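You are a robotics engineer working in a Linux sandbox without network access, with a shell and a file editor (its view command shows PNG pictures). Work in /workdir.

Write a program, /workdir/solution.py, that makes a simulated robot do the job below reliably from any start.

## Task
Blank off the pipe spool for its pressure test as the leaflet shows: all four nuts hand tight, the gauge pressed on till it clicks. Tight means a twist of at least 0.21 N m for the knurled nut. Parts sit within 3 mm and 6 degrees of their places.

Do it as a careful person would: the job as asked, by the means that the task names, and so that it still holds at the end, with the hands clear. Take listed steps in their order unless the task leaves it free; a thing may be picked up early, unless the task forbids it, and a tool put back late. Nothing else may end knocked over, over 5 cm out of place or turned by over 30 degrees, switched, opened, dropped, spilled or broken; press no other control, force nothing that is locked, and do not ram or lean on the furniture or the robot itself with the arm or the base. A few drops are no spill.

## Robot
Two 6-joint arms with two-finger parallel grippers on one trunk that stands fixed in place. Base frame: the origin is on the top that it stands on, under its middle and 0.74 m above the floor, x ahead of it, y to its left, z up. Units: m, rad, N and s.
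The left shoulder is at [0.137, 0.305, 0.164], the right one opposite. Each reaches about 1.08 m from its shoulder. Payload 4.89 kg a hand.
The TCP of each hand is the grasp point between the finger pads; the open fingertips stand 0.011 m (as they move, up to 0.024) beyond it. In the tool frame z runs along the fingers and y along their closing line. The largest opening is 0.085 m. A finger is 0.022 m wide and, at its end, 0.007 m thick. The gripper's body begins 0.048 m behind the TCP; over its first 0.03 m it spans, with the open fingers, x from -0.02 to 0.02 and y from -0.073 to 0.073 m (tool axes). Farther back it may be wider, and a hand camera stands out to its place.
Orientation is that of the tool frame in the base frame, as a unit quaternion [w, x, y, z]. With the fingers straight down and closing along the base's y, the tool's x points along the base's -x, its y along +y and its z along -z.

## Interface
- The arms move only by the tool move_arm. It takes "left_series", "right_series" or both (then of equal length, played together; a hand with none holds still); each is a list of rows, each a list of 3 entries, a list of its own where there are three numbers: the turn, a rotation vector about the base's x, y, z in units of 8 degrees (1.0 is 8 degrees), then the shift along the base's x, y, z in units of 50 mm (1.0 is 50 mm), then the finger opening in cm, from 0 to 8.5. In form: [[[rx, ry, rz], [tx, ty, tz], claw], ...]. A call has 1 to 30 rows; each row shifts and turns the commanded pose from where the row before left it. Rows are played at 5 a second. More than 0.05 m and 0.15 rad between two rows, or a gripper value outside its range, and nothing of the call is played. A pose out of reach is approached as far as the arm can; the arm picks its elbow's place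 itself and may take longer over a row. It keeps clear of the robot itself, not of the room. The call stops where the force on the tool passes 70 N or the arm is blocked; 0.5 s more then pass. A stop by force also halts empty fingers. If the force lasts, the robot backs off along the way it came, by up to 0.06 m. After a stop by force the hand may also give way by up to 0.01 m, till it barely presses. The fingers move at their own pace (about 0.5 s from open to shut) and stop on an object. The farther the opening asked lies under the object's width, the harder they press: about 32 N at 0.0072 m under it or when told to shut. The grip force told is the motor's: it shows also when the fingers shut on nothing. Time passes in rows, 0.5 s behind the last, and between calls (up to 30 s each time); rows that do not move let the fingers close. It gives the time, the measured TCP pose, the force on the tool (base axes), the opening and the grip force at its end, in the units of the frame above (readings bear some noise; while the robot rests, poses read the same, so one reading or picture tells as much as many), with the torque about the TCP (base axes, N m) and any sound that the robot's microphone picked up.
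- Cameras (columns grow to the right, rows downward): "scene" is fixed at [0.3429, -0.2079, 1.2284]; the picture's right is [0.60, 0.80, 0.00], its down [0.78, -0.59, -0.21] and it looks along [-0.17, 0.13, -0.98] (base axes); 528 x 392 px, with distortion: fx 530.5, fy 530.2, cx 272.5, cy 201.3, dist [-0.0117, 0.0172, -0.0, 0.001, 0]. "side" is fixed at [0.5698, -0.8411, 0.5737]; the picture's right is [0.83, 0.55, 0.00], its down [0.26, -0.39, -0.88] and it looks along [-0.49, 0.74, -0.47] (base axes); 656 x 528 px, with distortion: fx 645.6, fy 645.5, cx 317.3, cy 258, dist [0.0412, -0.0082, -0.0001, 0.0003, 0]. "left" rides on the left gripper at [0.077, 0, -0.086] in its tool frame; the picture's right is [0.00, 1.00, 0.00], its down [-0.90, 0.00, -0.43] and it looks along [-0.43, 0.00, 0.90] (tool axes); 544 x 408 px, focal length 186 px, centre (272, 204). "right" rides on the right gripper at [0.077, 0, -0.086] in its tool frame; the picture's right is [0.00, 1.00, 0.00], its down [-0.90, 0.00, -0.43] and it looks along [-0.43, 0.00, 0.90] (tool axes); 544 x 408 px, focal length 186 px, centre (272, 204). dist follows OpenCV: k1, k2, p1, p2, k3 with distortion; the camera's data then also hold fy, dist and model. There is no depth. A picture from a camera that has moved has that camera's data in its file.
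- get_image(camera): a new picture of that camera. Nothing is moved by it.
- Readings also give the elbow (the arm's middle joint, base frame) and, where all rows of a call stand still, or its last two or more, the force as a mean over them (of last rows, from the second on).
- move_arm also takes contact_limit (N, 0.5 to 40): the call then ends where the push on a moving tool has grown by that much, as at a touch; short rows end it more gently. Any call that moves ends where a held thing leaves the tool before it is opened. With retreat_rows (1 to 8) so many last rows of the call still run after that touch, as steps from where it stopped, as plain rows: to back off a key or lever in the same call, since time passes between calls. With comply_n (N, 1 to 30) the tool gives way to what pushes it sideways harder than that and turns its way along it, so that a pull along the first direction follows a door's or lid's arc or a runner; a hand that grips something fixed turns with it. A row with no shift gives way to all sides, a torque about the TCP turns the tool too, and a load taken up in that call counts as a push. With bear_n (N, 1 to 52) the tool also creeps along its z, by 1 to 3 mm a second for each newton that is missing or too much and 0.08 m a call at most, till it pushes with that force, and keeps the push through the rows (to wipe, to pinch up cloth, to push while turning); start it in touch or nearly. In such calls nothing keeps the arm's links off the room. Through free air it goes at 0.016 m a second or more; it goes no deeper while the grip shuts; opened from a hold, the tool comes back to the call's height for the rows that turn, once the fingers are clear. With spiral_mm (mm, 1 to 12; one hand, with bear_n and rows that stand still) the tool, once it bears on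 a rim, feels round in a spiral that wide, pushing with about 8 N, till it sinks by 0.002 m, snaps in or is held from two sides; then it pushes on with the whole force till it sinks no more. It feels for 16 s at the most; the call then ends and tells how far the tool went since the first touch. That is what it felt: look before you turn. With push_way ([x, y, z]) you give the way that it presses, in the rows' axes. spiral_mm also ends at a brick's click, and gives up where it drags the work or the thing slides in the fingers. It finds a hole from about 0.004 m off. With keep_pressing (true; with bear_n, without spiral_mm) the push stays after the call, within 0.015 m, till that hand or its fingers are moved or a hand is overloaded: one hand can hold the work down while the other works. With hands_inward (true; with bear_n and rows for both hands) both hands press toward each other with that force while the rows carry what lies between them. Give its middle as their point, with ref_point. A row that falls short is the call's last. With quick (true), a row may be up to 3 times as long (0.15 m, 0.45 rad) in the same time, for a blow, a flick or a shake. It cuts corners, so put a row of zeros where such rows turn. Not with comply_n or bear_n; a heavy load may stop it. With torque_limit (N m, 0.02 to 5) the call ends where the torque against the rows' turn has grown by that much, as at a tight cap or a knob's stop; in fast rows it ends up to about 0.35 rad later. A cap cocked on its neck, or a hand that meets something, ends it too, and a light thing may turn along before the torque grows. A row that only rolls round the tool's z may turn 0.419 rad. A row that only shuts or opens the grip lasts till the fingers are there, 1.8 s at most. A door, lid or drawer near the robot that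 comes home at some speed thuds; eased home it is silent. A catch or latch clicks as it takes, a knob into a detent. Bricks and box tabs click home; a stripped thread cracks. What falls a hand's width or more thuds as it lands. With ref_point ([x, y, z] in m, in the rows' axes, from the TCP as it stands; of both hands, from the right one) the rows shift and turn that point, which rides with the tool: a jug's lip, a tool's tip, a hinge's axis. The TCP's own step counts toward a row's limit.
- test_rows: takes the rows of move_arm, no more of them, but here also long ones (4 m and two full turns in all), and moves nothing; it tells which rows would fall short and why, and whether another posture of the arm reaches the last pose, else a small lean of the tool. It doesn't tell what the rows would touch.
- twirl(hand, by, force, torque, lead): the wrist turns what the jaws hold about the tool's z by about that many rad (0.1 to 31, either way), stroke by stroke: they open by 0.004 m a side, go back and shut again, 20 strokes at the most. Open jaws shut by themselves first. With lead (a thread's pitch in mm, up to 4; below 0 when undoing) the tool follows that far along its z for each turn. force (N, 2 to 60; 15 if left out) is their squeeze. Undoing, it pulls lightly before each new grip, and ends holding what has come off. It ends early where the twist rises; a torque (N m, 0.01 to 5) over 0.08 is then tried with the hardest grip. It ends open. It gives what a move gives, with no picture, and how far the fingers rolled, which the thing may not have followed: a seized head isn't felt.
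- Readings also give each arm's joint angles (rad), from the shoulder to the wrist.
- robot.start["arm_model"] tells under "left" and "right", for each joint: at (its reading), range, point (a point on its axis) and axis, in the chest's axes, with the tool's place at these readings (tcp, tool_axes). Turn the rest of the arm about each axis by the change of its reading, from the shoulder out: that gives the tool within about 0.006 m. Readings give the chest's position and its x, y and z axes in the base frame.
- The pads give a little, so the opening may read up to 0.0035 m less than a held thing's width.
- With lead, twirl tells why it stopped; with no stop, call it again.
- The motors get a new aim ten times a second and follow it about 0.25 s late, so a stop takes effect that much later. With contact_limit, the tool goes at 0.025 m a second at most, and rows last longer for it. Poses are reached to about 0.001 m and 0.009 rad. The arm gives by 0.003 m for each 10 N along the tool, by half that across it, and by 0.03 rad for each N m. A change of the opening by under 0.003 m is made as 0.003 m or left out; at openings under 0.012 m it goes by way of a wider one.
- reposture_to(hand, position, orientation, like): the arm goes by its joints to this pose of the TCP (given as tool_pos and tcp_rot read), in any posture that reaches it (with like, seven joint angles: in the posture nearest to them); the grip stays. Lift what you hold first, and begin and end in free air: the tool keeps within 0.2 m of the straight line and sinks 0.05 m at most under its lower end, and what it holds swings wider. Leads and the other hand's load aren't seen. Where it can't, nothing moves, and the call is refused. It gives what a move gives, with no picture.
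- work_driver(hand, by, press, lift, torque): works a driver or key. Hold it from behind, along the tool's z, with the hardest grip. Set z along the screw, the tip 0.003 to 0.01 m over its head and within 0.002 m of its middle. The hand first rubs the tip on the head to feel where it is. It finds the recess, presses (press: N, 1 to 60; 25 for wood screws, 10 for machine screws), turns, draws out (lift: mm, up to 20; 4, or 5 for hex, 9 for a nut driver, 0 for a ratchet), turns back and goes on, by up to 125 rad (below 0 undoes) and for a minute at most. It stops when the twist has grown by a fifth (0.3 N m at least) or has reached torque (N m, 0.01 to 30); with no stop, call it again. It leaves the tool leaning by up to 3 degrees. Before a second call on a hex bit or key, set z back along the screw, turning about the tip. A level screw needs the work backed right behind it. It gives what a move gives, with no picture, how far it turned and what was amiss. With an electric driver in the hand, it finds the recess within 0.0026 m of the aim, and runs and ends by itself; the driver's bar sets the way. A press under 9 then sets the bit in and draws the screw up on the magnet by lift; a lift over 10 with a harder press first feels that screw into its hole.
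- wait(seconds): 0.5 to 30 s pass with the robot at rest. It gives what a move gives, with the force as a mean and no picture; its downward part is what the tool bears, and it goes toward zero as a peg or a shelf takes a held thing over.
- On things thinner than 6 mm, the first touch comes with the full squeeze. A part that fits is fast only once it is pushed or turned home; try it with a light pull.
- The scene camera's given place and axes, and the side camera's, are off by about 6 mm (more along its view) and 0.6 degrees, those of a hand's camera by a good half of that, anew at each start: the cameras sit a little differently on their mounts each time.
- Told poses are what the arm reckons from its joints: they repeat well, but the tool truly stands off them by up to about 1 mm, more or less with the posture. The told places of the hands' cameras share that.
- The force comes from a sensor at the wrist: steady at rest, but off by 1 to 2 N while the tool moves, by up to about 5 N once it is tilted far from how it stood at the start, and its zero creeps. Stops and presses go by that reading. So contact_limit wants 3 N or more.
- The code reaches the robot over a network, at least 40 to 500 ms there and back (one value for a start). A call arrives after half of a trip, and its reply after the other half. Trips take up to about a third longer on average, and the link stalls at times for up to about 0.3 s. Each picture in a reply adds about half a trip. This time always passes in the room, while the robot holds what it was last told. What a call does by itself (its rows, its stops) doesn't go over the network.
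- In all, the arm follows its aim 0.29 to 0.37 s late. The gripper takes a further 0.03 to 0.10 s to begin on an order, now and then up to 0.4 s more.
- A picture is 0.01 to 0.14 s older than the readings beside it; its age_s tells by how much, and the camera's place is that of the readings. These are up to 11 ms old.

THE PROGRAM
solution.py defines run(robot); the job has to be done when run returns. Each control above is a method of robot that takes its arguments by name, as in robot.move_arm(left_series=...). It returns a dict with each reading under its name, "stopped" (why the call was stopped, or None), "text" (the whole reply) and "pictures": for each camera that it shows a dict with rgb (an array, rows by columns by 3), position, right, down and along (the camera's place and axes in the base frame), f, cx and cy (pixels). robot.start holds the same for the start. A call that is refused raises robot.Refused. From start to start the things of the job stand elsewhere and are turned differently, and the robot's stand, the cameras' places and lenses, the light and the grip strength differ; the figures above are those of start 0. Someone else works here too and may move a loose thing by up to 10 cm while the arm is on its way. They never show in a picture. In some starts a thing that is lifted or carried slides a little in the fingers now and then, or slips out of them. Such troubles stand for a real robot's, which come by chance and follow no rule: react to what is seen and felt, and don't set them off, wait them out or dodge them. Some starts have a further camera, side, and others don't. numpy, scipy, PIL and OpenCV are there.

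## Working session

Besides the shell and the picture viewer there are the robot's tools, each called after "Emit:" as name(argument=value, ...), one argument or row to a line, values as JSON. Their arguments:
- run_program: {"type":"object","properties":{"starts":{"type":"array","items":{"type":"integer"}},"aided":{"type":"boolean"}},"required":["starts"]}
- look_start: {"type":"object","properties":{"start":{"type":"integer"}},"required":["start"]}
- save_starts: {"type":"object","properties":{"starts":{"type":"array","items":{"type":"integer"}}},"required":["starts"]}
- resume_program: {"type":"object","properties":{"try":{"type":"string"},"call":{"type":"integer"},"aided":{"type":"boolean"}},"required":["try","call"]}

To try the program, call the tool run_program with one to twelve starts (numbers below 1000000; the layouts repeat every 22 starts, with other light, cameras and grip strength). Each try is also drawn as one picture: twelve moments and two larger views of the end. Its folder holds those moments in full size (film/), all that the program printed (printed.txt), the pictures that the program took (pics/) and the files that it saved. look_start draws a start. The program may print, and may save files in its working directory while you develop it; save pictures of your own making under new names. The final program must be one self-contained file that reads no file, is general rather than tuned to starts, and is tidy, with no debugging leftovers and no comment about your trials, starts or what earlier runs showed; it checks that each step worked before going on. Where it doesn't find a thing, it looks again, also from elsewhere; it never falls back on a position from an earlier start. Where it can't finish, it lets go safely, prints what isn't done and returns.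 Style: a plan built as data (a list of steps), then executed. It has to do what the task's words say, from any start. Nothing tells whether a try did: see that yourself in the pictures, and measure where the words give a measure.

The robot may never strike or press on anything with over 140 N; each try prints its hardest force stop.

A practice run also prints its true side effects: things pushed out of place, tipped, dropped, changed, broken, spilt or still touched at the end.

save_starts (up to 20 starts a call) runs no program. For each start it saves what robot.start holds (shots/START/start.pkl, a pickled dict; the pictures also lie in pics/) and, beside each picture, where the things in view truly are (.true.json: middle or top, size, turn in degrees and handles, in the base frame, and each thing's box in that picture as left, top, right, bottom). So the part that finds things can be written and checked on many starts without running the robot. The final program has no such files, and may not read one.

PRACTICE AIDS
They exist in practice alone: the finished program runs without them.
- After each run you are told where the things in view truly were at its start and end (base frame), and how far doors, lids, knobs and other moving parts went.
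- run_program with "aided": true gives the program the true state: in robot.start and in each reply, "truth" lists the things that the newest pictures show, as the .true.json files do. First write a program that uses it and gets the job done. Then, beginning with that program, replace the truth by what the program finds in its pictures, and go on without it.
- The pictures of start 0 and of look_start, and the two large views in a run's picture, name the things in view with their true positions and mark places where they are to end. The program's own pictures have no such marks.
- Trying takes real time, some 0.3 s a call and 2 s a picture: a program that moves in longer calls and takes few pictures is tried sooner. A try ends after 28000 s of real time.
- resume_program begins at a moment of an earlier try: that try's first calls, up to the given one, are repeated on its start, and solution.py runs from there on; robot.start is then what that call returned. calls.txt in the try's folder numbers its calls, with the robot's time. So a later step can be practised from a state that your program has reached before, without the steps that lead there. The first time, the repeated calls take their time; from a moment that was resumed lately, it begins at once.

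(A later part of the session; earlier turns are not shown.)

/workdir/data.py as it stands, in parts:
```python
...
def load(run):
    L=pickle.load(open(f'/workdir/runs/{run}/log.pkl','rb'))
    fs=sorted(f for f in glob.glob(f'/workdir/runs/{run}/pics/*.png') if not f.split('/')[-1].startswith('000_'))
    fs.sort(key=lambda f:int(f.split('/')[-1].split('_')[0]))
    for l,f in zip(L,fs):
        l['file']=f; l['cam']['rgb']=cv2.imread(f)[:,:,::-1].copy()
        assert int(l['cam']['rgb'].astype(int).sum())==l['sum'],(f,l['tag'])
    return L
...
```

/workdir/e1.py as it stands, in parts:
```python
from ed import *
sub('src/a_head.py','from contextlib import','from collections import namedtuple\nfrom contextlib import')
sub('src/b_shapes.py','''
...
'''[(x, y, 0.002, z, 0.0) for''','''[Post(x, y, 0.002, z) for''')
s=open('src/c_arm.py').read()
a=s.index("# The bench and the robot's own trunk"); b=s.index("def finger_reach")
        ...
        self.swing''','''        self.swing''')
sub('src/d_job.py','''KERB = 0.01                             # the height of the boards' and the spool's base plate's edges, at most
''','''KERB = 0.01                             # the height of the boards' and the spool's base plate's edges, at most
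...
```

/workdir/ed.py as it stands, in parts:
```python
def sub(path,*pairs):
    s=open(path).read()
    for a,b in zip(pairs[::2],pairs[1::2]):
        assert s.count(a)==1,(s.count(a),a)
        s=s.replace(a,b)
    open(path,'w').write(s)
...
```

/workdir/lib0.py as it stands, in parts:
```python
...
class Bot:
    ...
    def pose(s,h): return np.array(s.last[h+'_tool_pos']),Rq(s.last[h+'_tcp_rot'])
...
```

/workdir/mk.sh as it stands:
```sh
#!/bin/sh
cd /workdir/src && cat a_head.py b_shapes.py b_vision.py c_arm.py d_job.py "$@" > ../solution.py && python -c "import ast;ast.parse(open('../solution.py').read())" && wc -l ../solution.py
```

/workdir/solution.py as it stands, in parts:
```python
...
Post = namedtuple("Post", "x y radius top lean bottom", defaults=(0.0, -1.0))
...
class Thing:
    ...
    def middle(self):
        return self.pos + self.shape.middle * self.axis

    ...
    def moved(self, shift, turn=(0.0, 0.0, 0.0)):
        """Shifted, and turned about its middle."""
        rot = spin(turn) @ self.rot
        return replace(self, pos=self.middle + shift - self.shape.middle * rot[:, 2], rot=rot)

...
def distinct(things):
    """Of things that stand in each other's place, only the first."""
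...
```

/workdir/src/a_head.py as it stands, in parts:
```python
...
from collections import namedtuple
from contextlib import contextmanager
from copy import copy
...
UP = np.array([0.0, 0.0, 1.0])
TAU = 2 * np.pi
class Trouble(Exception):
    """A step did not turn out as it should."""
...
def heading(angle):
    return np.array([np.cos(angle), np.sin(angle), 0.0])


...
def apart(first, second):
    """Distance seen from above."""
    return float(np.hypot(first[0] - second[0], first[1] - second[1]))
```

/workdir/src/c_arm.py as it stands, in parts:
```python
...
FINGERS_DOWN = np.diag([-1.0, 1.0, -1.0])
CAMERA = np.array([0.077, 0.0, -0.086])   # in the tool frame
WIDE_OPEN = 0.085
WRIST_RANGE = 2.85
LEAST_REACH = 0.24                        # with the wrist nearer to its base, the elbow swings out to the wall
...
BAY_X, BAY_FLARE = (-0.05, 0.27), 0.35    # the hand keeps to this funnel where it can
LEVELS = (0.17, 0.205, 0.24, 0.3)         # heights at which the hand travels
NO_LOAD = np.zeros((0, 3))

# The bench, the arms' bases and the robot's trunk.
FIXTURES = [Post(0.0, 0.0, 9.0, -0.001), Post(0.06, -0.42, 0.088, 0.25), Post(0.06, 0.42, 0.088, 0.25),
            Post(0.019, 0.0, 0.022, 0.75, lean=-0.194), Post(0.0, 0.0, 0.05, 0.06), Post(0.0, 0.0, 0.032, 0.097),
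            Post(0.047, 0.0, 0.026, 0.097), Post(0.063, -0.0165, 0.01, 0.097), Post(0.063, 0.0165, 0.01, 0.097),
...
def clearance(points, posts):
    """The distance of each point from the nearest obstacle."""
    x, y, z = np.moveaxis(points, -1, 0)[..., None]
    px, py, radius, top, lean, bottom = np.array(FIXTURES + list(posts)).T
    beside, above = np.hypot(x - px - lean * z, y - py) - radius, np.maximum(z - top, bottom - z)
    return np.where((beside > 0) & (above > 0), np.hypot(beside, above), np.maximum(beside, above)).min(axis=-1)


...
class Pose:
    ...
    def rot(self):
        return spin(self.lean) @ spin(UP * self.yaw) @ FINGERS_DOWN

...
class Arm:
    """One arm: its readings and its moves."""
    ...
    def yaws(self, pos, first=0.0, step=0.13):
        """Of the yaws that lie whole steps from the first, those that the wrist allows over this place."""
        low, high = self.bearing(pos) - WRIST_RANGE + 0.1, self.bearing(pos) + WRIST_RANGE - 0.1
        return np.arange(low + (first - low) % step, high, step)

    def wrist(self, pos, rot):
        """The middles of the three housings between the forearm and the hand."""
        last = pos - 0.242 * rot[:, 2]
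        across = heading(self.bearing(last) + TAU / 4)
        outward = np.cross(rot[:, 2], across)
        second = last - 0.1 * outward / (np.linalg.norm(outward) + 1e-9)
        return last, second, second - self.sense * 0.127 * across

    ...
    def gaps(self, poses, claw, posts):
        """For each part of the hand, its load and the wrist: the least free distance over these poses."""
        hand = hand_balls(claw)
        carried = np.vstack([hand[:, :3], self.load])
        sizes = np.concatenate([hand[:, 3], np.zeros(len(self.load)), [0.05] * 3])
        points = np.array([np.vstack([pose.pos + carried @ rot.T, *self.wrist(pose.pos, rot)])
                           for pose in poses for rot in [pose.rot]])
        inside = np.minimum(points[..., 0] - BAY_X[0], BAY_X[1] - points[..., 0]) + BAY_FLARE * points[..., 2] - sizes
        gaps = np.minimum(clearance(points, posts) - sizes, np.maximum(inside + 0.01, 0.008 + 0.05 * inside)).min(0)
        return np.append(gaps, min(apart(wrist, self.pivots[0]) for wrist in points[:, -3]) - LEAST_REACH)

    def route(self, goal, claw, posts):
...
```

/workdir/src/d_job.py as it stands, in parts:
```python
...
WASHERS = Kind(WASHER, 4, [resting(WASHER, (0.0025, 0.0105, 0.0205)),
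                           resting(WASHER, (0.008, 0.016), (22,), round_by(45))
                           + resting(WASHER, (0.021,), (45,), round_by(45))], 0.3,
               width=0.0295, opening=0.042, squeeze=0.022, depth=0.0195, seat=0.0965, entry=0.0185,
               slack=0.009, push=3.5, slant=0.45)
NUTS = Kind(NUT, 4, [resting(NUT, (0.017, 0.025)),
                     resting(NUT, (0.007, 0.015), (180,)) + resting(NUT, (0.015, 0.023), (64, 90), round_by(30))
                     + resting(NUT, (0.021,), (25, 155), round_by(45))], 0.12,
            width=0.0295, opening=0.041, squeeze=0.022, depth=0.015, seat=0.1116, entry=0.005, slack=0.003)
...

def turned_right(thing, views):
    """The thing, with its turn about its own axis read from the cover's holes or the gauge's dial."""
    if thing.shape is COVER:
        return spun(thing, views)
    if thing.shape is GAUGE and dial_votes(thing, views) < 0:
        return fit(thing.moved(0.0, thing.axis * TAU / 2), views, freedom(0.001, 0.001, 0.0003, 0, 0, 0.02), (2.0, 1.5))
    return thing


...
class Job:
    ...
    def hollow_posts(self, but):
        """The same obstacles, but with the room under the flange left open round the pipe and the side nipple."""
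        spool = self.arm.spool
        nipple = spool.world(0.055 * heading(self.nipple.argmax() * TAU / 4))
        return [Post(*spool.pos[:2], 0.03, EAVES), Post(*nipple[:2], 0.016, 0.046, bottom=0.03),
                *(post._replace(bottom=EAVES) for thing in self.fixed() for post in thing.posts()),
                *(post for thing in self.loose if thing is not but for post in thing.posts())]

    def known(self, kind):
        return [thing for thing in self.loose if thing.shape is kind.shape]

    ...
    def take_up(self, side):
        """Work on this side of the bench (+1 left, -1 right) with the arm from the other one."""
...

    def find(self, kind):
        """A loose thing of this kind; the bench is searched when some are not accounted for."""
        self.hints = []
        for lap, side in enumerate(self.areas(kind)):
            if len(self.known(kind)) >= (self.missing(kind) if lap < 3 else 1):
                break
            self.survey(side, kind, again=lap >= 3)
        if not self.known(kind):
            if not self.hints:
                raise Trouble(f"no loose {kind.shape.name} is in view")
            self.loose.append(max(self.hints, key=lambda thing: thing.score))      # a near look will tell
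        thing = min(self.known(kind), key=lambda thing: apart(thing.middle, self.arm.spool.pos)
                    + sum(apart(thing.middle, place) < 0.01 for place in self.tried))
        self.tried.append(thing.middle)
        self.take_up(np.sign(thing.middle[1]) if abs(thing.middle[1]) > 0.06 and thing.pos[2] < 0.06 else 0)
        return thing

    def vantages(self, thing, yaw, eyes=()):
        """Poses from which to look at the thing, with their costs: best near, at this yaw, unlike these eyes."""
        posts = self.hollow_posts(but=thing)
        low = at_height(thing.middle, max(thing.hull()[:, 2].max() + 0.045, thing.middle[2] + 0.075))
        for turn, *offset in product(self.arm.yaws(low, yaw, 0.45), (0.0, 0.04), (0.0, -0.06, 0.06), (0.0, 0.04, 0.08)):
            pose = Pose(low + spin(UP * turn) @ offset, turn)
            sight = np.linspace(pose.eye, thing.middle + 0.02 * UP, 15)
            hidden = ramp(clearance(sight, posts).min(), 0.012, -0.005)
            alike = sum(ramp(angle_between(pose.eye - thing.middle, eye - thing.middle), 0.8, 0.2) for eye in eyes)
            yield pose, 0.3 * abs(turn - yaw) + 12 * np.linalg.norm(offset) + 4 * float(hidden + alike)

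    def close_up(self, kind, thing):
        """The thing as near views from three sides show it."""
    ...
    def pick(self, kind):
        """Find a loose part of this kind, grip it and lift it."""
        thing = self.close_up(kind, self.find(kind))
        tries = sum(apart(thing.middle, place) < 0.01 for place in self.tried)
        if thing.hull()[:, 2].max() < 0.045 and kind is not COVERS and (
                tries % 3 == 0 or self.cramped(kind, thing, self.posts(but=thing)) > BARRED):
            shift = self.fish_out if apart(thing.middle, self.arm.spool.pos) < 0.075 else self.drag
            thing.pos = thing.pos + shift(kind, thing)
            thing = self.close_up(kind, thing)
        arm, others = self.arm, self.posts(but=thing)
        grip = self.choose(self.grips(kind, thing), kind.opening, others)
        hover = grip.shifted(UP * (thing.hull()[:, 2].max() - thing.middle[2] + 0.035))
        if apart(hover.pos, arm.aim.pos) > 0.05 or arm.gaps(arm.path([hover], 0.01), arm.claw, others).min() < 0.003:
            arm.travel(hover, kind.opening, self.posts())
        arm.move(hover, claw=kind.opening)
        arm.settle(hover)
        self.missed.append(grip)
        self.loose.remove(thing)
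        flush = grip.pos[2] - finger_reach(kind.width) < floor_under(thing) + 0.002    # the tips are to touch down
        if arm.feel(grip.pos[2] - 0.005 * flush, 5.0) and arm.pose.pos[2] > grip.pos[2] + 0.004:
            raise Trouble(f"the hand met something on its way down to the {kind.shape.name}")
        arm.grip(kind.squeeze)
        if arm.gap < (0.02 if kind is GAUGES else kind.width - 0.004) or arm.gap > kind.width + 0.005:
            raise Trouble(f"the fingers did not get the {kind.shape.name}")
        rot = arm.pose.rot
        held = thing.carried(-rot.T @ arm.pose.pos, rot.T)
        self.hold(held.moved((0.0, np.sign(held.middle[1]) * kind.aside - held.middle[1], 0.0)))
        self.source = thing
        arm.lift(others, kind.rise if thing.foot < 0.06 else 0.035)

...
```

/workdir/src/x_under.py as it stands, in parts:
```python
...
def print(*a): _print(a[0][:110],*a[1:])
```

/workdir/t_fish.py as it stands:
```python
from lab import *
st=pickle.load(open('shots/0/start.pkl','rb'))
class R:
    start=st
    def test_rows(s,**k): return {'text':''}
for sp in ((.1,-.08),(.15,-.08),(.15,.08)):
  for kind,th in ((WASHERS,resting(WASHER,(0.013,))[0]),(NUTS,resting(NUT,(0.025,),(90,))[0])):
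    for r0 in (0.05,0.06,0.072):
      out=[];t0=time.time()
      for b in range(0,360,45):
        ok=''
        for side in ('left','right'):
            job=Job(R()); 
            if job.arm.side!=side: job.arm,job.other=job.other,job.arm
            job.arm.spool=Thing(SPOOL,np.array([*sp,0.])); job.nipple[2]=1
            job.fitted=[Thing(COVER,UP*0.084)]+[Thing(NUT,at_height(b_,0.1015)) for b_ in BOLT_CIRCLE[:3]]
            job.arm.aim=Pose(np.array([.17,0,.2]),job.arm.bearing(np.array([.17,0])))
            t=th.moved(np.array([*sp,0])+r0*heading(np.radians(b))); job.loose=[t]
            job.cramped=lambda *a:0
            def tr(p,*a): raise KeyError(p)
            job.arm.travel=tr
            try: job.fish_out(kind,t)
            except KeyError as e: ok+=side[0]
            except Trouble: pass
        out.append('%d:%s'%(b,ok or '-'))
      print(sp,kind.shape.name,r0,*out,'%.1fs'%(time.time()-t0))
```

```bash
cd /workdir && cat > e2.py <<'E'
from ed import *
sub('src/a_head.py','from contextlib import contextmanager','from contextlib import contextmanager, suppress')
sub('src/c_arm.py','''# The bench, the arms' bases and the robot's trunk.
FIXTURES = [Post(0.0, 0.0, 9.0, -0.001), Post(0.06,''','''# The bench, the arms' bases and the robot's trunk.
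BENCH = Post(0.0, 0.0, 9.0, -0.001)
FIXTURES = [BENCH, Post(0.06,''',
'''WIDE_OPEN = 0.085
''','''COLLAR = np.array([0.05 * heading(step * TAU / 12) - 0.092 * UP for step in range(12)])      # its widest part
WIDE_OPEN = 0.085
''',
'''CAMERA = np.array([0.077, 0.0, -0.086])   # in the tool frame''','''CAMERA = np.array([0.077, 0.0, -0.086])   # in the tool frame, like all parts of the hand''',
'''LEVELS = (0.17''','''BAY_GRACE = 0.07                          # the wrist leaves it by this much at most, as the leaflet stands there
LEVELS = (0.17''',
'np.array(FIXTURES + list(posts)).T','np.array(posts).T',
'''        gaps = np.minimum(clearance(points, posts) - sizes, np.maximum(inside + 0.01, 0.008 + 0.05 * inside)).min(0)
        return np.append(gaps, min(apart(wrist, self.pivots[0]) for wrist in points[:, -3]) - LEAST_REACH)
''','''        gaps = np.minimum(clearance(points, FIXTURES + posts) - sizes, np.maximum(inside + 0.01, 0.008 + 0.05 * inside))
        collar = clearance(np.array([pose.pos + COLLAR @ pose.rot.T for pose in poses]), [BENCH, *posts]) - 0.012
        reach = min(apart(wrist, self.pivots[0]) for wrist in points[:, -3])
        return np.append(gaps.min(0), (collar.min(), reach - LEAST_REACH, inside[:, -3:].min() + BAY_GRACE))
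''')
sub('src/d_job.py','''        posts = self.hollow_posts(but=thing)
        low = at_height''','''        posts, aheads = FIXTURES + self.hollow_posts(but=thing), (0.0, -0.04 if self.sheltered(thing) else 0.04)
        low = at_height''',
'product(self.arm.yaws(low, yaw, 0.45), (0.0, 0.04), (0.0','product(self.arm.yaws(low, yaw, 0.45), aheads, (0.0',
'''    def known(self, kind):''','''    def sheltered(self, thing):
        """Whether the thing lies under the spool's flange."""
        return apart(thing.middle, self.arm.spool.pos) < 0.075 and thing.middle[2] < 0.04

    def known(self, kind):''',
'''            shift = self.fish_out if apart(thing.middle, self.arm.spool.pos) < 0.075 else self.drag
            thing.pos = thing.pos + shift(kind, thing)
''','''            thing.pos = thing.pos + (self.fish_out if self.sheltered(thing) else self.drag)(kind, thing)
''',
'''        if not self.known(kind):
            if not self.hints:
                raise Trouble(f"no loose {kind.shape.name} is in view")
            self.loose.append(max(self.hints, key=lambda thing: thing.score))      # a near look will tell
''','''        for guess in self.guesses(kind):
            if not self.known(kind):
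                self.take_up(side_of(guess))
                self.loose.append(guess)
                with suppress(Trouble):
                    self.close_up(kind, guess)
        if not self.known(kind):
            raise Trouble(f"no loose {kind.shape.name} is in view")
''',
'''        self.take_up(np.sign(thing.middle[1]) if abs(thing.middle[1]) > 0.06 and thing.pos[2] < 0.06 else 0)
''','''        self.take_up(side_of(thing))
''',
'''    def find(self, kind):''','''    def guesses(self, kind):
        """Where a near look may yet show a thing: at the best of the faint finds, and under the flange."""
        nooks = [kind.rests[0][1].moved(self.arm.spool.pos + 0.05 * heading(step * TAU / 6))
                 for step in range(6) if kind in (WASHERS, NUTS)]
        return distinct(sorted(self.hints, key=lambda thing: -thing.score))[:2] + nooks

    def find(self, kind):''',
'''def turned_right(''','''def side_of(thing):
    """The side of the bench on which the thing lies; 0 where both arms serve."""
    return np.sign(thing.middle[1]) if abs(thing.middle[1]) > 0.06 and thing.pos[2] < 0.06 else 0


def turned_right(''')
E
python e2.py && ./mk.sh && awk 'length>120{print FILENAME": "FNR}' solution.py; sed -i 's/^exec(.*/&/' t_fish.py && python t_fish.py | grep -v "0.072" && cat > t_near.py <<'E'
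from lab import *
import glob
st=pickle.load(open('shots/0/start.pkl','rb'))
class R: start=st
A={s:Arm(R,s) for s in ('left','right')}
for run in sorted(glob.glob('runs/036_*')+glob.glob('runs/046_*')):
    L=pickle.load(open(run+'/log.pkl','rb')); d=[]
    for l in L:
        w=np.array(A[l['side']].wrist(l['pos'],l['rot']))
        d.append((np.minimum(w[:,0]-BAY_X[0],BAY_X[1]-w[:,0])+BAY_FLARE*w[:,2]-0.05).min())
    i=np.argsort(d)[:2]; print(run[5:],[(float(round(d[k],3)),L[k]['tag'][:12],np.round(L[k]['pos'],2).tolist()) for k in i])
for s,p in (('left',(.281,-.211,.038)),('left',(.3,-.15,.038)),('right',(.3,.29,.038)),('right',(.016,.265,.038)),('right',(-.03,.2,.038)),('left',(-.03,-.2,.038))):
    w=np.array(A[s].wrist(np.array(p),FINGERS_DOWN)); print(s,p,(np.minimum(w[:,0]-BAY_X[0],BAY_X[1]-w[:,0])+BAY_FLARE*w[:,2]-0.05).min().round(3))
E
python t_near.py
```

```text
1695 ../solution.py
(0.1, -0.08) washer 0.05 0:- 45:lr 90:- 135:- 180:- 225:- 270:l 315:lr 4.3s
(0.1, -0.08) washer 0.06 0:lr 45:lr 90:l 135:- 180:l 225:l 270:lr 315:lr 4.5s
(0.1, -0.08) nut 0.05 0:- 45:lr 90:- 135:- 180:- 225:- 270:- 315:lr 4.3s
(0.1, -0.08) nut 0.06 0:r 45:lr 90:- 135:- 180:- 225:l 270:l 315:lr 4.5s
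(0.15, -0.08) washer 0.05 0:- 45:lr 90:lr 135:- 180:- 225:- 270:l 315:lr 4.3s
(0.15, -0.08) washer 0.06 0:- 45:lr 90:lr 135:- 180:lr 225:- 270:lr 315:lr 4.3s
(0.15, -0.08) nut 0.05 0:- 45:lr 90:lr 135:- 180:- 225:- 270:l 315:lr 4.6s
(0.15, -0.08) nut 0.06 0:- 45:lr 90:lr 135:- 180:r 225:- 270:l 315:lr 4.3s
(0.15, 0.08) washer 0.05 0:- 45:lr 90:r 135:- 180:- 225:- 270:lr 315:lr 4.2s
(0.15, 0.08) washer 0.06 0:- 45:lr 90:lr 135:- 180:lr 225:- 270:lr 315:lr 4.4s
(0.15, 0.08) nut 0.05 0:- 45:lr 90:r 135:- 180:- 225:- 270:lr 315:lr 4.4s
(0.15, 0.08) nut 0.06 0:- 45:lr 90:r 135:- 180:l 225:- 270:lr 315:lr 4.4s
036_start56 [(0.021, 'put nut 4 on', [0.25, -0.28, 0.1]), (0.039, 'lay the gask', [0.22, 0.29, 0.09])]
036_start57 [(0.029, 'put nut 3 on', [0.24, -0.27, 0.1]), (0.04, 'lay the gask', [0.22, 0.29, 0.09])]
036_start58 [(0.012, 'put the cove', [0.27, -0.22, 0.1]), (0.02, 'put the cove', [0.24, -0.32, 0.1])]
036_start59 [(0.042, 'lay the gask', [0.22, 0.3, 0.09]), (0.043, 'lay the gask', [0.22, 0.3, 0.09])]
036_start60 [(0.018, 'put the cove', [0.24, -0.35, 0.1]), (0.044, 'put washer 4', [0.22, 0.28, 0.09])]
036_start61 [(0.042, 'lay the gask', [0.22, 0.28, 0.09]), (0.042, 'lay the gask', [0.22, 0.28, 0.09])]
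036_start62 [(0.035, 'put nut 4 on', [0.23, -0.27, 0.1]), (0.042, 'set the gaug', [0.26, -0.16, 0.15])]
036_start63 [(0.006, 'put the cove', [0.27, -0.25, 0.1]), (0.007, 'put the cove', [0.27, -0.25, 0.1])]
036_start64 [(0.043, 'set the gaug', [0.26, -0.16, 0.15]), (0.043, 'lay the gask', [0.22, 0.29, 0.09])]
036_start65 [(0.044, 'set the gaug', [0.26, -0.16, 0.15]), (0.045, 'lay the gask', [0.21, 0.29, 0.09])]
036_start66 [(0.029, 'put washer 4', [0.23, 0.29, 0.1]), (0.045, 'put washer 3', [0.22, 0.25, 0.1])]
036_start73 [(0.027, 'put washer 4', [0.24, 0.29, 0.09]), (0.05, 'put washer 3', [0.21, 0.22, 0.09])]
046_start0 [(0.05, 'put the cove', [0.21, -0.31, 0.1]), (0.051, 'put the cove', [0.21, -0.31, 0.1])]
046_start1 [(0.005, 'put nut 2 on', [0.27, -0.22, 0.09]), (0.009, 'put nut 2 on', [0.28, -0.16, 0.09])]
046_start12 [(0.022, 'put nut 2 on', [0.25, -0.28, 0.1]), (0.04, 'lay the gask', [0.22, 0.29, 0.09])]
046_start14 [(-0.008, 'put the cove', [0.27, -0.34, 0.1]), (0.007, 'put the cove', [0.28, -0.28, 0.14])]
046_start2 [(0.002, 'put nut 3 on', [0.26, -0.32, 0.09]), (0.014, 'put the cove', [0.26, -0.26, 0.1])]
046_start5 [(0.041, 'lay the gask', [0.22, 0.3, 0.09]), (0.042, 'lay the gask', [0.22, 0.3, 0.09])]
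046_start7 [(0.029, 'put washer 2', [0.23, 0.3, 0.09]), (0.043, 'put the cove', [0.22, -0.28, 0.1])]
046_start8 [(0.037, 'put nut 2 on', [0.23, -0.28, 0.1]), (0.043, 'put nut 2 on', [0.22, -0.24, 0.09])]
left (0.281, -0.211, 0.038) -0.021
left (0.3, -0.15, 0.038) -0.028
right (0.3, 0.29, 0.038) -0.045
right (0.016, 0.265, 0.038) 0.101
right (-0.03, 0.2, 0.038) 0.061
left (-0.03, -0.2, 0.038) 0.061
```

```bash
cd /workdir && ./mk.sh && rm -rf src_051 && cp -r src src_051 && python -m pyflakes solution.py 2>/dev/null | head
```

```text
1695 ../solution.py
```

Emit:
run_program(
  starts=[112,113,114,115,116,117,118,119,120,121,122,123],
)

```text
start 112: the program ran to its end; ended at 1175 s after 656 calls; force stops 0; side effects: none; picture: runs/051_start112/film.png
truly, at the start (base frame, m): fibre gasket middle [0.089, -0.286, 0.018], turned 90.0 degrees; test cover middle [0.255, -0.262, 0.023], turned 118.0 degrees; thick washer middle [0.227, 0.087, 0.021], turned 90.0 degrees; thick washer middle [0.227, 0.149, 0.021], turned 90.0 degrees; thick washer middle [0.186, 0.218, 0.011], turned 111.0 degrees; thick washer middle [0.227, 0.273, 0.021], turned 90.0 degrees; knurled nut middle [0.147, 0.102, 0.02], turned 89.0 degrees; knurled nut middle [0.161, 0.164, 0.02], turned 90.0 degrees; knurled nut middle [0.127, 0.223, 0.02], turned 89.0 degrees; knurled nut middle [0.15, 0.271, 0.02], turned 86.0 degrees; pressure gauge middle [0.101, 0.15, 0.059], turned 90.0 degrees
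truly, at the end (base frame, m): fibre gasket middle [0.15, -0.079, 0.082], turned 90.0 degrees; test cover middle [0.15, -0.081, 0.107], turned 90.0 degrees; thick washer middle [0.186, -0.045, 0.098], turned 36.0 degrees; thick washer middle [0.115, -0.116, 0.098], turned -175.0 degrees; thick washer middle [0.115, -0.045, 0.098], turned 60.0 degrees; thick washer middle [0.186, -0.116, 0.098], turned -92.0 degrees; knurled nut middle [0.185, -0.045, 0.113], turned 141.0 degrees; knurled nut middle [0.115, -0.115, 0.113], turned -49.0 degrees; knurled nut middle [0.115, -0.045, 0.113], turned 163.0 degrees; knurled nut middle [0.185, -0.115, 0.113], turned 69.0 degrees; pressure gauge middle [0.15, -0.081, 0.165], turned 89.0 degrees; leaflet middle [-0.192, -0.017, 0.133], turned 83.0 degrees
Done.

start 113: the program ran to its end; ended at 1134 s after 650 calls; force stops 0; side effects: none; picture: runs/051_start113/film.png
truly, at the start (base frame, m): fibre gasket middle [0.085, -0.29, 0.018], turned 90.0 degrees; test cover middle [0.281, -0.211, 0.023], turned 83.0 degrees; thick washer middle [0.227, 0.087, 0.021], turned 90.0 degrees; thick washer middle [0.205, 0.152, 0.016], turned 90.0 degrees; thick washer middle [0.227, 0.211, 0.021], turned 90.0 degrees; thick washer middle [0.2, 0.27, 0.011], turned 97.0 degrees; knurled nut middle [0.154, 0.095, 0.02], turned 101.0 degrees; knurled nut middle [0.151, 0.163, 0.02], turned 95.0 degrees; knurled nut middle [0.113, 0.255, 0.02], turned 72.0 degrees; knurled nut middle [0.164, 0.221, 0.02], turned 95.0 degrees; pressure gauge middle [0.101, 0.15, 0.059], turned 90.0 degrees
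truly, at the end (base frame, m): fibre gasket middle [0.15, -0.079, 0.082], turned 90.0 degrees; test cover middle [0.151, -0.08, 0.107], turned 90.0 degrees; thick washer middle [0.186, -0.045, 0.098], turned -63.0 degrees; thick washer middle [0.115, -0.115, 0.098], turned -42.0 degrees; thick washer middle [0.115, -0.044, 0.098], turned 7.0 degrees; thick washer middle [0.185, -0.116, 0.098], turned -145.0 degrees; knurled nut middle [0.185, -0.045, 0.113], turned 149.0 degrees; knurled nut middle [0.115, -0.115, 0.113], turned -54.0 degrees; knurled nut middle [0.185, -0.115, 0.113], turned -27.0 degrees; knurled nut middle [0.115, -0.045, 0.113], turned 38.0 degrees; pressure gauge middle [0.151, -0.08, 0.165], turned 90.0 degrees; leaflet middle [-0.194, -0.141, 0.133], turned 79.0 degrees
Done.

start 114: the program ran to its end; ended at 1280 s after 667 calls; force stops 0; side effects: none; picture: runs/051_start114/film.png
truly, at the start (base frame, m): fibre gasket middle [0.089, -0.293, 0.018], turned 93.0 degrees; test cover middle [0.238, -0.358, 0.023], turned 82.0 degrees; thick washer middle [0.227, 0.087, 0.021], turned 90.0 degrees; thick washer middle [0.227, 0.149, 0.021], turned 90.0 degrees; thick washer middle [0.197, 0.208, 0.011], turned 98.0 degrees; thick washer middle [0.227, 0.273, 0.021], turned 90.0 degrees; knurled nut middle [0.165, 0.101, 0.02], turned 94.0 degrees; knurled nut middle [0.159, 0.15, 0.02], turned 83.0 degrees; knurled nut middle [0.107, 0.237, 0.02], turned 93.0 degrees; knurled nut middle [0.18, 0.269, 0.02], turned 87.0 degrees; pressure gauge middle [0.101, 0.15, 0.059], turned 90.0 degrees
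truly, at the end (base frame, m): fibre gasket middle [0.149, -0.08, 0.082], turned 94.0 degrees; test cover middle [0.15, -0.08, 0.107], turned 89.0 degrees; thick washer middle [0.186, -0.045, 0.098], turned 29.0 degrees; thick washer middle [0.114, -0.115, 0.098], turned 179.0 degrees; thick washer middle [0.115, -0.044, 0.098], turned 60.0 degrees; thick washer middle [0.186, -0.116, 0.098], turned -146.0 degrees; knurled nut middle [0.185, -0.045, 0.113], turned 144.0 degrees; knurled nut middle [0.115, -0.115, 0.113], turned -73.0 degrees; knurled nut middle [0.115, -0.045, 0.113], turned 148.0 degrees; knurled nut middle [0.185, -0.115, 0.113], turned 29.0 degrees; pressure gauge middle [0.15, -0.08, 0.165], turned 90.0 degrees; leaflet middle [-0.178, -0.061, 0.133], turned 83.0 degrees
set the gauge on: the right arm was held up: stopped in row 4 (right hand): the held thing left the tool; the commanded pose is now the measured one
Done.

start 115: the program ran to its end; ended at 1070 s after 657 calls; force stops 8, the hardest at 105 N; side effects: none; picture: runs/051_start115/film.png
truly, at the start (base frame, m): fibre gasket middle [0.219, 0.296, 0.018], turned -91.0 degrees; test cover middle [0.024, 0.289, 0.023], turned -95.0 degrees; thick washer middle [0.073, -0.087, 0.021], turned -90.0 degrees; thick washer middle [0.073, -0.149, 0.021], turned -90.0 degrees; thick washer middle [0.073, -0.211, 0.021], turned -90.0 degrees; thick washer middle [0.073, -0.273, 0.021], turned -90.0 degrees; knurled nut middle [0.132, -0.094, 0.02], turned -88.0 degrees; knurled nut middle [0.153, -0.161, 0.02], turned -85.0 degrees; knurled nut middle [0.147, -0.223, 0.02], turned -78.0 degrees; knurled nut middle [0.133, -0.273, 0.02], turned -90.0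 degrees; pressure gauge middle [0.199, -0.15, 0.059], turned -90.0 degrees; leaflet middle [0.419, 0.118, 0.133], turned -87.0 degrees
truly, at the end (base frame, m): fibre gasket middle [0.151, 0.079, 0.082], turned -92.0 degrees; test cover middle [0.15, 0.08, 0.107], turned -90.0 degrees; thick washer middle [0.186, 0.115, 0.098], turned -8.0 degrees; thick washer middle [0.114, 0.045, 0.098], turned 82.0 degrees; thick washer middle [0.115, 0.115, 0.098], turned 180.0 degrees; thick washer middle [0.186, 0.044, 0.098], turned -172.0 degrees; knurled nut middle [0.185, 0.115, 0.113], turned -69.0 degrees; knurled nut middle [0.115, 0.045, 0.113], turned -54.0 degrees; knurled nut middle [0.115, 0.115, 0.113], turned -58.0 degrees; knurled nut middle [0.185, 0.045, 0.113], turned -12.0 degrees; pressure gauge middle [0.15, 0.08, 0.165], turned -90.0 degrees; leaflet middle [0.419, 0.118, 0.133], turned -87.0 degrees
get the arms ready: the right arm was held up: stopped in row 2 (right hand): the force on the tool passed its limit at 79 N (the readings are from after the stop); the commanded pose is now the measured one
get clear: the right arm was held up: stopped in row 2 (right hand): the force on the tool passed its limit at 99 N (the readings are from after the stop); the commanded pose is now the measured one
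get the arms ready: the right arm was held up: it fell short
get clear: the right arm was held up: stopped in row 2 (right hand): the force on the tool passed its limit at 105 N (the readings are from after the stop); the commanded pose is now the measured one
get the arms ready: the right arm was held up: it fell short
get clear: the right arm was held up: stopped in row 2 (right hand): the force on the tool passed its limit at 80 N (the readings are from after the stop); the commanded pose is now the measured one
get the arms ready: the right arm was held up: it fell short
get clear: the right arm was held up: stopped in row 2 (right hand): the force on the tool passed its limit at 80 N (the readings are from after the stop); the commanded pose is now the measured one
get the arms ready: the right arm was held up: stopped in row 3 (right hand): the force on the tool passed its limit at 85 N (the readings are from after the stop); the commanded pose is now the measured one
get clear: the right arm was held up: stopped in row 2 (right hand): the force on the tool passed its limit at 90 N (the readings are from after the stop); the commanded pose is now the measured one
get the arms ready: the right arm was held up: stopped in row 1 (right hand): the force on the tool passed its limit at 70 N (the readings are from after the stop); the commanded pose is now the measured one
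Done.

start 116: the program ran to its end; ended at 1198 s after 671 calls; force stops 0; side effects: none; picture: runs/051_start116/film.png
truly, at the start (base frame, m): fibre gasket middle [0.085, -0.29, 0.018], turned 90.0 degrees; test cover middle [0.272, -0.23, 0.023], turned 92.0 degrees; thick washer middle [0.227, 0.087, 0.021], turned 90.0 degrees; thick washer middle [0.227, 0.149, 0.021], turned 90.0 degrees; thick washer middle [0.227, 0.211, 0.021], turned 90.0 degrees; thick washer middle [0.183, 0.266, 0.011], turned 108.0 degrees; knurled nut middle [0.159, 0.095, 0.02], turned 104.0 degrees; knurled nut middle [0.155, 0.149, 0.02], turned 93.0 degrees; knurled nut middle [0.17, 0.213, 0.02], turned 72.0 degrees; knurled nut middle [0.114, 0.251, 0.02], turned 98.0 degrees; pressure gauge middle [0.101, 0.15, 0.059], turned 90.0 degrees
truly, at the end (base frame, m): fibre gasket middle [0.15, -0.079, 0.082], turned 90.0 degrees; test cover middle [0.151, -0.08, 0.107], turned 90.0 degrees; thick washer middle [0.186, -0.045, 0.098], turned 30.0 degrees; thick washer middle [0.114, -0.115, 0.098], turned -167.0 degrees; thick washer middle [0.115, -0.044, 0.098], turned 23.0 degrees; thick washer middle [0.186, -0.115, 0.098], turned -155.0 degrees; knurled nut middle [0.185, -0.045, 0.113], turned 150.0 degrees; knurled nut middle [0.115, -0.115, 0.113], turned -51.0 degrees; knurled nut middle [0.115, -0.045, 0.113], turned 177.0 degrees; knurled nut middle [0.185, -0.115, 0.113], turned 75.0 degrees; pressure gauge middle [0.151, -0.08, 0.165], turned 91.0 degrees; leaflet middle [-0.216, -0.05, 0.133], turned 86.0 degrees
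Done.

start 117: the program ran to its end; ended at 1119 s after 723 calls; force stops 0; side effects: none; picture: runs/051_start117/film.png
truly, at the start (base frame, m): fibre gasket middle [0.035, -0.297, 0.018], turned 93.0 degrees; test cover middle [0.205, -0.217, 0.023], turned 104.0 degrees; thick washer middle [0.177, 0.087, 0.021], turned 90.0 degrees; thick washer middle [0.177, 0.149, 0.021], turned 90.0 degrees; thick washer middle [0.152, 0.211, 0.011], turned 88.0 degrees; thick washer middle [0.177, 0.273, 0.021], turned 90.0 degrees; knurled nut middle [0.106, 0.103, 0.02], turned 91.0 degrees; knurled nut middle [0.127, 0.162, 0.02], turned 79.0 degrees; knurled nut middle [0.057, 0.228, 0.02], turned 90.0 degrees; knurled nut middle [0.129, 0.259, 0.02], turned 88.0 degrees; pressure gauge middle [0.051, 0.15, 0.059], turned 90.0 degrees
truly, at the end (base frame, m): fibre gasket middle [0.098, -0.08, 0.082], turned 99.0 degrees; test cover middle [0.099, -0.079, 0.107], turned 90.0 degrees; thick washer middle [0.135, -0.044, 0.098], turned -10.0 degrees; thick washer middle [0.064, -0.115, 0.098], turned -44.0 degrees; thick washer middle [0.064, -0.044, 0.098], turned 13.0 degrees; thick washer middle [0.135, -0.116, 0.098], turned -145.0 degrees; knurled nut middle [0.135, -0.045, 0.113], turned 149.0 degrees; knurled nut middle [0.065, -0.115, 0.113], turned -64.0 degrees; knurled nut middle [0.065, -0.045, 0.113], turned 137.0 degrees; knurled nut middle [0.135, -0.115, 0.113], turned 37.0 degrees; pressure gauge middle [0.099, -0.079, 0.165], turned 89.0 degrees; leaflet middle [-0.18, -0.051, 0.133], turned 92.0 degrees
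put nut 4 on: the right arm was held up: stopped in row 4 (right hand): the held thing left the tool; the commanded pose is now the measured one
Done.

start 118: the program ran to its end; ended at 1133 s after 639 calls; force stops 0; side effects: none; picture: runs/051_start118/film.png
truly, at the start (base frame, m): fibre gasket middle [0.215, 0.29, 0.018], turned -90.0 degrees; test cover middle [0.018, 0.237, 0.023], turned -107.0 degrees; thick washer middle [0.073, -0.087, 0.021], turned -90.0 degrees; thick washer middle [0.122, -0.204, 0.011], turned -98.0 degrees; thick washer middle [0.073, -0.211, 0.021], turned -90.0 degrees; thick washer middle [0.073, -0.273, 0.021], turned -90.0 degrees; knurled nut middle [0.144, -0.089, 0.02], turned -94.0 degrees; knurled nut middle [0.152, -0.155, 0.02], turned -78.0 degrees; knurled nut middle [0.19, -0.234, 0.02], turned -106.0 degrees; knurled nut middle [0.123, -0.264, 0.02], turned -94.0 degrees; pressure gauge middle [0.199, -0.15, 0.059], turned -90.0 degrees; leaflet middle [0.451, 0.074, 0.133], turned -109.0 degrees
truly, at the end (base frame, m): fibre gasket middle [0.15, 0.079, 0.082], turned -89.0 degrees; test cover middle [0.15, 0.08, 0.107], turned -90.0 degrees; thick washer middle [0.186, 0.115, 0.098], turned 55.0 degrees; thick washer middle [0.115, 0.045, 0.098], turned -91.0 degrees; thick washer middle [0.115, 0.116, 0.098], turned 173.0 degrees; thick washer middle [0.186, 0.045, 0.098], turned -164.0 degrees; knurled nut middle [0.185, 0.115, 0.113], turned 157.0 degrees; knurled nut middle [0.115, 0.045, 0.113], turned -45.0 degrees; knurled nut middle [0.115, 0.115, 0.113], turned -41.0 degrees; knurled nut middle [0.185, 0.045, 0.113], turned -166.0 degrees; pressure gauge middle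 [0.15, 0.08, 0.165], turned -90.0 degrees; leaflet middle [0.451, 0.074, 0.133], turned -109.0 degrees
Done.

start 119: the program ran to its end; ended at 1077 s after 639 calls; force stops 0; side effects: none; picture: runs/051_start119/film.png
truly, at the start (base frame, m): fibre gasket middle [0.214, 0.278, 0.018], turned -93.0 degrees; test cover middle [0.036, 0.236, 0.023], turned -62.0 degrees; thick washer middle [0.073, -0.087, 0.021], turned -90.0 degrees; thick washer middle [0.073, -0.149, 0.021], turned -90.0 degrees; thick washer middle [0.073, -0.211, 0.021], turned -90.0 degrees; thick washer middle [0.073, -0.273, 0.021], turned -90.0 degrees; knurled nut middle [0.136, -0.09, 0.02], turned -91.0 degrees; knurled nut middle [0.131, -0.146, 0.02], turned -107.0 degrees; knurled nut middle [0.126, -0.222, 0.02], turned -93.0 degrees; knurled nut middle [0.175, -0.23, 0.02], turned -104.0 degrees; pressure gauge middle [0.199, -0.15, 0.059], turned -90.0 degrees; leaflet middle [0.372, -0.058, 0.133], turned -89.0 degrees
truly, at the end (base frame, m): fibre gasket middle [0.15, 0.08, 0.082], turned -94.0 degrees; test cover middle [0.15, 0.081, 0.107], turned -90.0 degrees; thick washer middle [0.186, 0.116, 0.098], turned -8.0 degrees; thick washer middle [0.115, 0.045, 0.098], turned 90.0 degrees; thick washer middle [0.115, 0.116, 0.098], turned -90.0 degrees; thick washer middle [0.185, 0.045, 0.098], turned 142.0 degrees; knurled nut middle [0.185, 0.115, 0.113], turned -168.0 degrees; knurled nut middle [0.115, 0.045, 0.113], turned -84.0 degrees; knurled nut middle [0.115, 0.115, 0.113], turned 35.0 degrees; knurled nut middle [0.185, 0.045, 0.113], turned 173.0 degrees; pressure gauge middle [0.15, 0.081, 0.165], turned -88.0 degrees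; leaflet middle [0.372, -0.058, 0.133], turned -89.0 degrees
Done.

start 120: the program ran to its end; ended at 1154 s after 646 calls; force stops 0; side effects: none; picture: runs/051_start120/film.png
truly, at the start (base frame, m): fibre gasket middle [0.214, 0.285, 0.018], turned -89.0 degrees; test cover middle [0.039, 0.236, 0.023], turned -79.0 degrees; thick washer middle [0.073, -0.087, 0.021], turned -90.0 degrees; thick washer middle [0.073, -0.149, 0.021], turned -90.0 degrees; thick washer middle [0.108, -0.22, 0.011], turned -99.0 degrees; thick washer middle [0.073, -0.273, 0.021], turned -90.0 degrees; knurled nut middle [0.147, -0.098, 0.02], turned -83.0 degrees; knurled nut middle [0.137, -0.155, 0.02], turned -88.0 degrees; knurled nut middle [0.172, -0.22, 0.02], turned -116.0 degrees; knurled nut middle [0.123, -0.274, 0.02], turned -92.0 degrees; pressure gauge middle [0.199, -0.15, 0.059], turned -90.0 degrees; leaflet middle [0.457, 0.157, 0.133], turned -88.0 degrees
truly, at the end (base frame, m): fibre gasket middle [0.15, 0.08, 0.082], turned -90.0 degrees; test cover middle [0.151, 0.08, 0.107], turned -90.0 degrees; thick washer middle [0.186, 0.115, 0.098], turned 55.0 degrees; thick washer middle [0.114, 0.045, 0.098], turned 96.0 degrees; thick washer middle [0.115, 0.116, 0.098], turned -108.0 degrees; thick washer middle [0.186, 0.045, 0.098], turned -165.0 degrees; knurled nut middle [0.185, 0.115, 0.113], turned -174.0 degrees; knurled nut middle [0.115, 0.045, 0.113], turned -51.0 degrees; knurled nut middle [0.115, 0.115, 0.113], turned 115.0 degrees; knurled nut middle [0.185, 0.045, 0.113], turned 119.0 degrees; pressure gauge middle [0.151, 0.08, 0.165], turned -90.0 degrees; leaflet middle [0.457, 0.157, 0.133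], turned -88.0 degrees
Done.

start 121: the program ran to its end; ended at 1337 s after 745 calls; force stops 0; side effects: none; picture: runs/051_start121/film.png
truly, at the start (base frame, m): fibre gasket middle [0.218, 0.288, 0.018], turned -85.0 degrees; test cover middle [0.051, 0.218, 0.023], turned -81.0 degrees; thick washer middle [0.073, -0.087, 0.021], turned -90.0 degrees; thick washer middle [0.073, -0.149, 0.021], turned -90.0 degrees; thick washer middle [0.073, -0.211, 0.021], turned -90.0 degrees; thick washer middle [0.073, -0.273, 0.021], turned -90.0 degrees; knurled nut middle [0.126, -0.091, 0.02], turned -84.0 degrees; knurled nut middle [0.128, -0.164, 0.02], turned -94.0 degrees; knurled nut middle [0.164, -0.222, 0.02], turned -67.0 degrees; knurled nut middle [0.133, -0.273, 0.02], turned -90.0 degrees; pressure gauge middle [0.199, -0.15, 0.059], turned -90.0 degrees; leaflet middle [0.395, 0.149, 0.133], turned -89.0 degrees
truly, at the end (base frame, m): fibre gasket middle [0.15, 0.079, 0.082], turned -84.0 degrees; test cover middle [0.151, 0.08, 0.107], turned -90.0 degrees; thick washer middle [0.186, 0.116, 0.098], turned -16.0 degrees; thick washer middle [0.115, 0.045, 0.098], turned 179.0 degrees; thick washer middle [0.115, 0.115, 0.098], turned 178.0 degrees; thick washer middle [0.186, 0.045, 0.098], turned -25.0 degrees; knurled nut middle [0.185, 0.115, 0.113], turned 120.0 degrees; knurled nut middle [0.115, 0.045, 0.113], turned -67.0 degrees; knurled nut middle [0.115, 0.115, 0.113], turned 11.0 degrees; knurled nut middle [0.185, 0.045, 0.113], turned 77.0 degrees; pressure gauge middle [0.151, 0.08, 0.165], turned -88.0 degrees; leaflet middle [0.395, 0.149, 0.133], turned -89.0 degrees
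put washer 4 on: the left arm was held up: stopped in row 6 (left hand): the held thing left the tool; the commanded pose is now the measured one
put nut 4 on: the nut does not go on
Done.

start 122: the program ran to its end; ended at 2195 s after 1237 calls; force stops 0; side effects: none; picture: runs/051_start122/film.png
truly, at the start (base frame, m): fibre gasket middle [0.22, 0.286, 0.018], turned -89.0 degrees; test cover middle [0.016, 0.265, 0.023], turned -125.0 degrees; thick washer middle [0.073, -0.087, 0.021], turned -90.0 degrees; thick washer middle [0.073, -0.149, 0.021], turned -90.0 degrees; thick washer middle [0.073, -0.211, 0.021], turned -90.0 degrees; thick washer middle [0.073, -0.273, 0.021], turned -90.0 degrees; knurled nut middle [0.12, -0.087, 0.02], turned -88.0 degrees; knurled nut middle [0.125, -0.145, 0.02], turned -104.0 degrees; knurled nut middle [0.152, -0.2, 0.02], turned -75.0 degrees; knurled nut middle [0.192, -0.256, 0.02], turned -83.0 degrees; pressure gauge middle [0.199, -0.15, 0.059], turned -90.0 degrees; leaflet middle [0.475, 0.161, 0.133], turned -106.0 degrees
truly, at the end (base frame, m): fibre gasket middle [0.15, 0.078, 0.082], turned -89.0 degrees; test cover middle [0.15, 0.08, 0.107], turned -89.0 degrees; thick washer middle [0.185, 0.115, 0.098], turned -24.0 degrees; thick washer middle [0.114, 0.045, 0.098], turned 105.0 degrees; thick washer middle [0.116, 0.115, 0.098], turned 175.0 degrees; thick washer middle [0.185, 0.044, 0.098], turned 135.0 degrees; knurled nut middle [0.185, 0.115, 0.113], turned -153.0 degrees; knurled nut middle [0.115, 0.045, 0.113], turned -48.0 degrees; knurled nut middle [0.115, 0.115, 0.113], turned -71.0 degrees; knurled nut middle [0.185, 0.045, 0.113], turned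 11.0 degrees; pressure gauge middle [0.15, 0.08, 0.165], turned -89.0 degrees; leaflet middle [0.475, 0.161, 0.133], turned -106.0 degrees
put nut 3 on: the left arm was held up: stopped in row 6 (left hand): the held thing left the tool; the commanded pose is now the measured one
put nut 3 on: the left arm was held up: stopped in row 5 (left hand): the held thing left the tool; the commanded pose is now the measured one
put nut 3 on: the nut is not where it was
put nut 3 on: the left arm was held up: stopped in row 5 (left hand): the held thing left the tool; the commanded pose is now the measured one
put nut 3 on: the nut is not upright
put nut 3 on: the nut is not upright
Done.

start 123: the program ran to its end; ended at 1424 s after 746 calls; force stops 0; side effects: none; picture: runs/051_start123/film.png
truly, at the start (base frame, m): fibre gasket middle [0.22, 0.293, 0.018], turned -92.0 degrees; test cover middle [0.001, 0.221, 0.023], turned -108.0 degrees; thick washer middle [0.073, -0.087, 0.021], turned -90.0 degrees; thick washer middle [0.073, -0.149, 0.021], turned -90.0 degrees; thick washer middle [0.074, -0.212, 0.021], turned -87.0 degrees; thick washer middle [0.073, -0.273, 0.021], turned -90.0 degrees; knurled nut middle [0.13, -0.089, 0.02], turned -95.0 degrees; knurled nut middle [0.141, -0.164, 0.02], turned -95.0 degrees; knurled nut middle [0.133, -0.24, 0.02], turned -88.0 degrees; pressure gauge middle [0.199, -0.15, 0.059], turned -90.0 degrees; leaflet middle [0.432, 0.193, 0.133], turned -93.0 degrees
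truly, at the end (base frame, m): fibre gasket middle [0.151, 0.079, 0.082], turned -92.0 degrees; test cover middle [0.15, 0.081, 0.107], turned -90.0 degrees; thick washer middle [0.186, 0.115, 0.098], turned -15.0 degrees; thick washer middle [0.115, 0.045, 0.098], turned 88.0 degrees; thick washer middle [0.115, 0.116, 0.098], turned -171.0 degrees; thick washer middle [0.185, 0.044, 0.098], turned 166.0 degrees; knurled nut middle [0.185, 0.115, 0.113], turned -139.0 degrees; knurled nut middle [0.115, 0.045, 0.113], turned -72.0 degrees; knurled nut middle [0.185, 0.045, 0.113], turned -158.0 degrees; knurled nut middle [0.115, 0.115, 0.113], turned 27.0 degrees; pressure gauge middle [0.15, 0.081, 0.165], turned -89.0 degrees; leaflet middle [0.432, 0.193, 0.133], turned -93.0 degrees
put nut 1 on: the left arm was held up: stopped in row 6 (left hand): the held thing left the tool; the commanded pose is now the measured one
Done.
```

```bash
cd /workdir; head -30 runs/051_start115/calls.txt | tr '\n' ';'; ls runs/051_start115/pics | head -5; ls runs/051_start115/film
```

```text
1 1.1 s move_arm;2 2.4 s move_arm;3 3.3 s move_arm;4 4.5 s move_arm;5 5.4 s move_arm;6 6.3 s move_arm;7 7.2 s move_arm;8 8.1 s move_arm;9 9.0 s move_arm;10 9.9 s move_arm;11 10.8 s move_arm;12 11.8 s move_arm;13 12.7 s move_arm;14 13.6 s move_arm;15 14.5 s move_arm;16 15.5 s move_arm;17 16.4 s move_arm;18 17.3 s move_arm;19 24.0 s move_arm;20 30.7 s move_arm;21 31.8 s move_arm;22 32.8 s move_arm;23 33.7 s move_arm;24 34.9 s move_arm;25 36.8 s move_arm;26 38.0 s move_arm;27 38.9 s move_arm;28 40.0 s move_arm;29 40.9 s move_arm;30 41.8 s move_arm;000_left.json
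000_left.png
000_right.json
000_right.png
000_scene.json
00_0s.png
01_37s.png
02_82s.png
03_125s.png
04_185s.png
05_270s.png
06_336s.png
07_466s.png
08_651s.png
09_801s.png
10_937s.png
11_1070s.png
```

Emit:
save_starts(
  starts=[115],
)

```text
shots/115: start.pkl, pics/000_scene.true.json, pics/000_right.true.json, pics/000_left.true.json, pics/000_side.true.json
```

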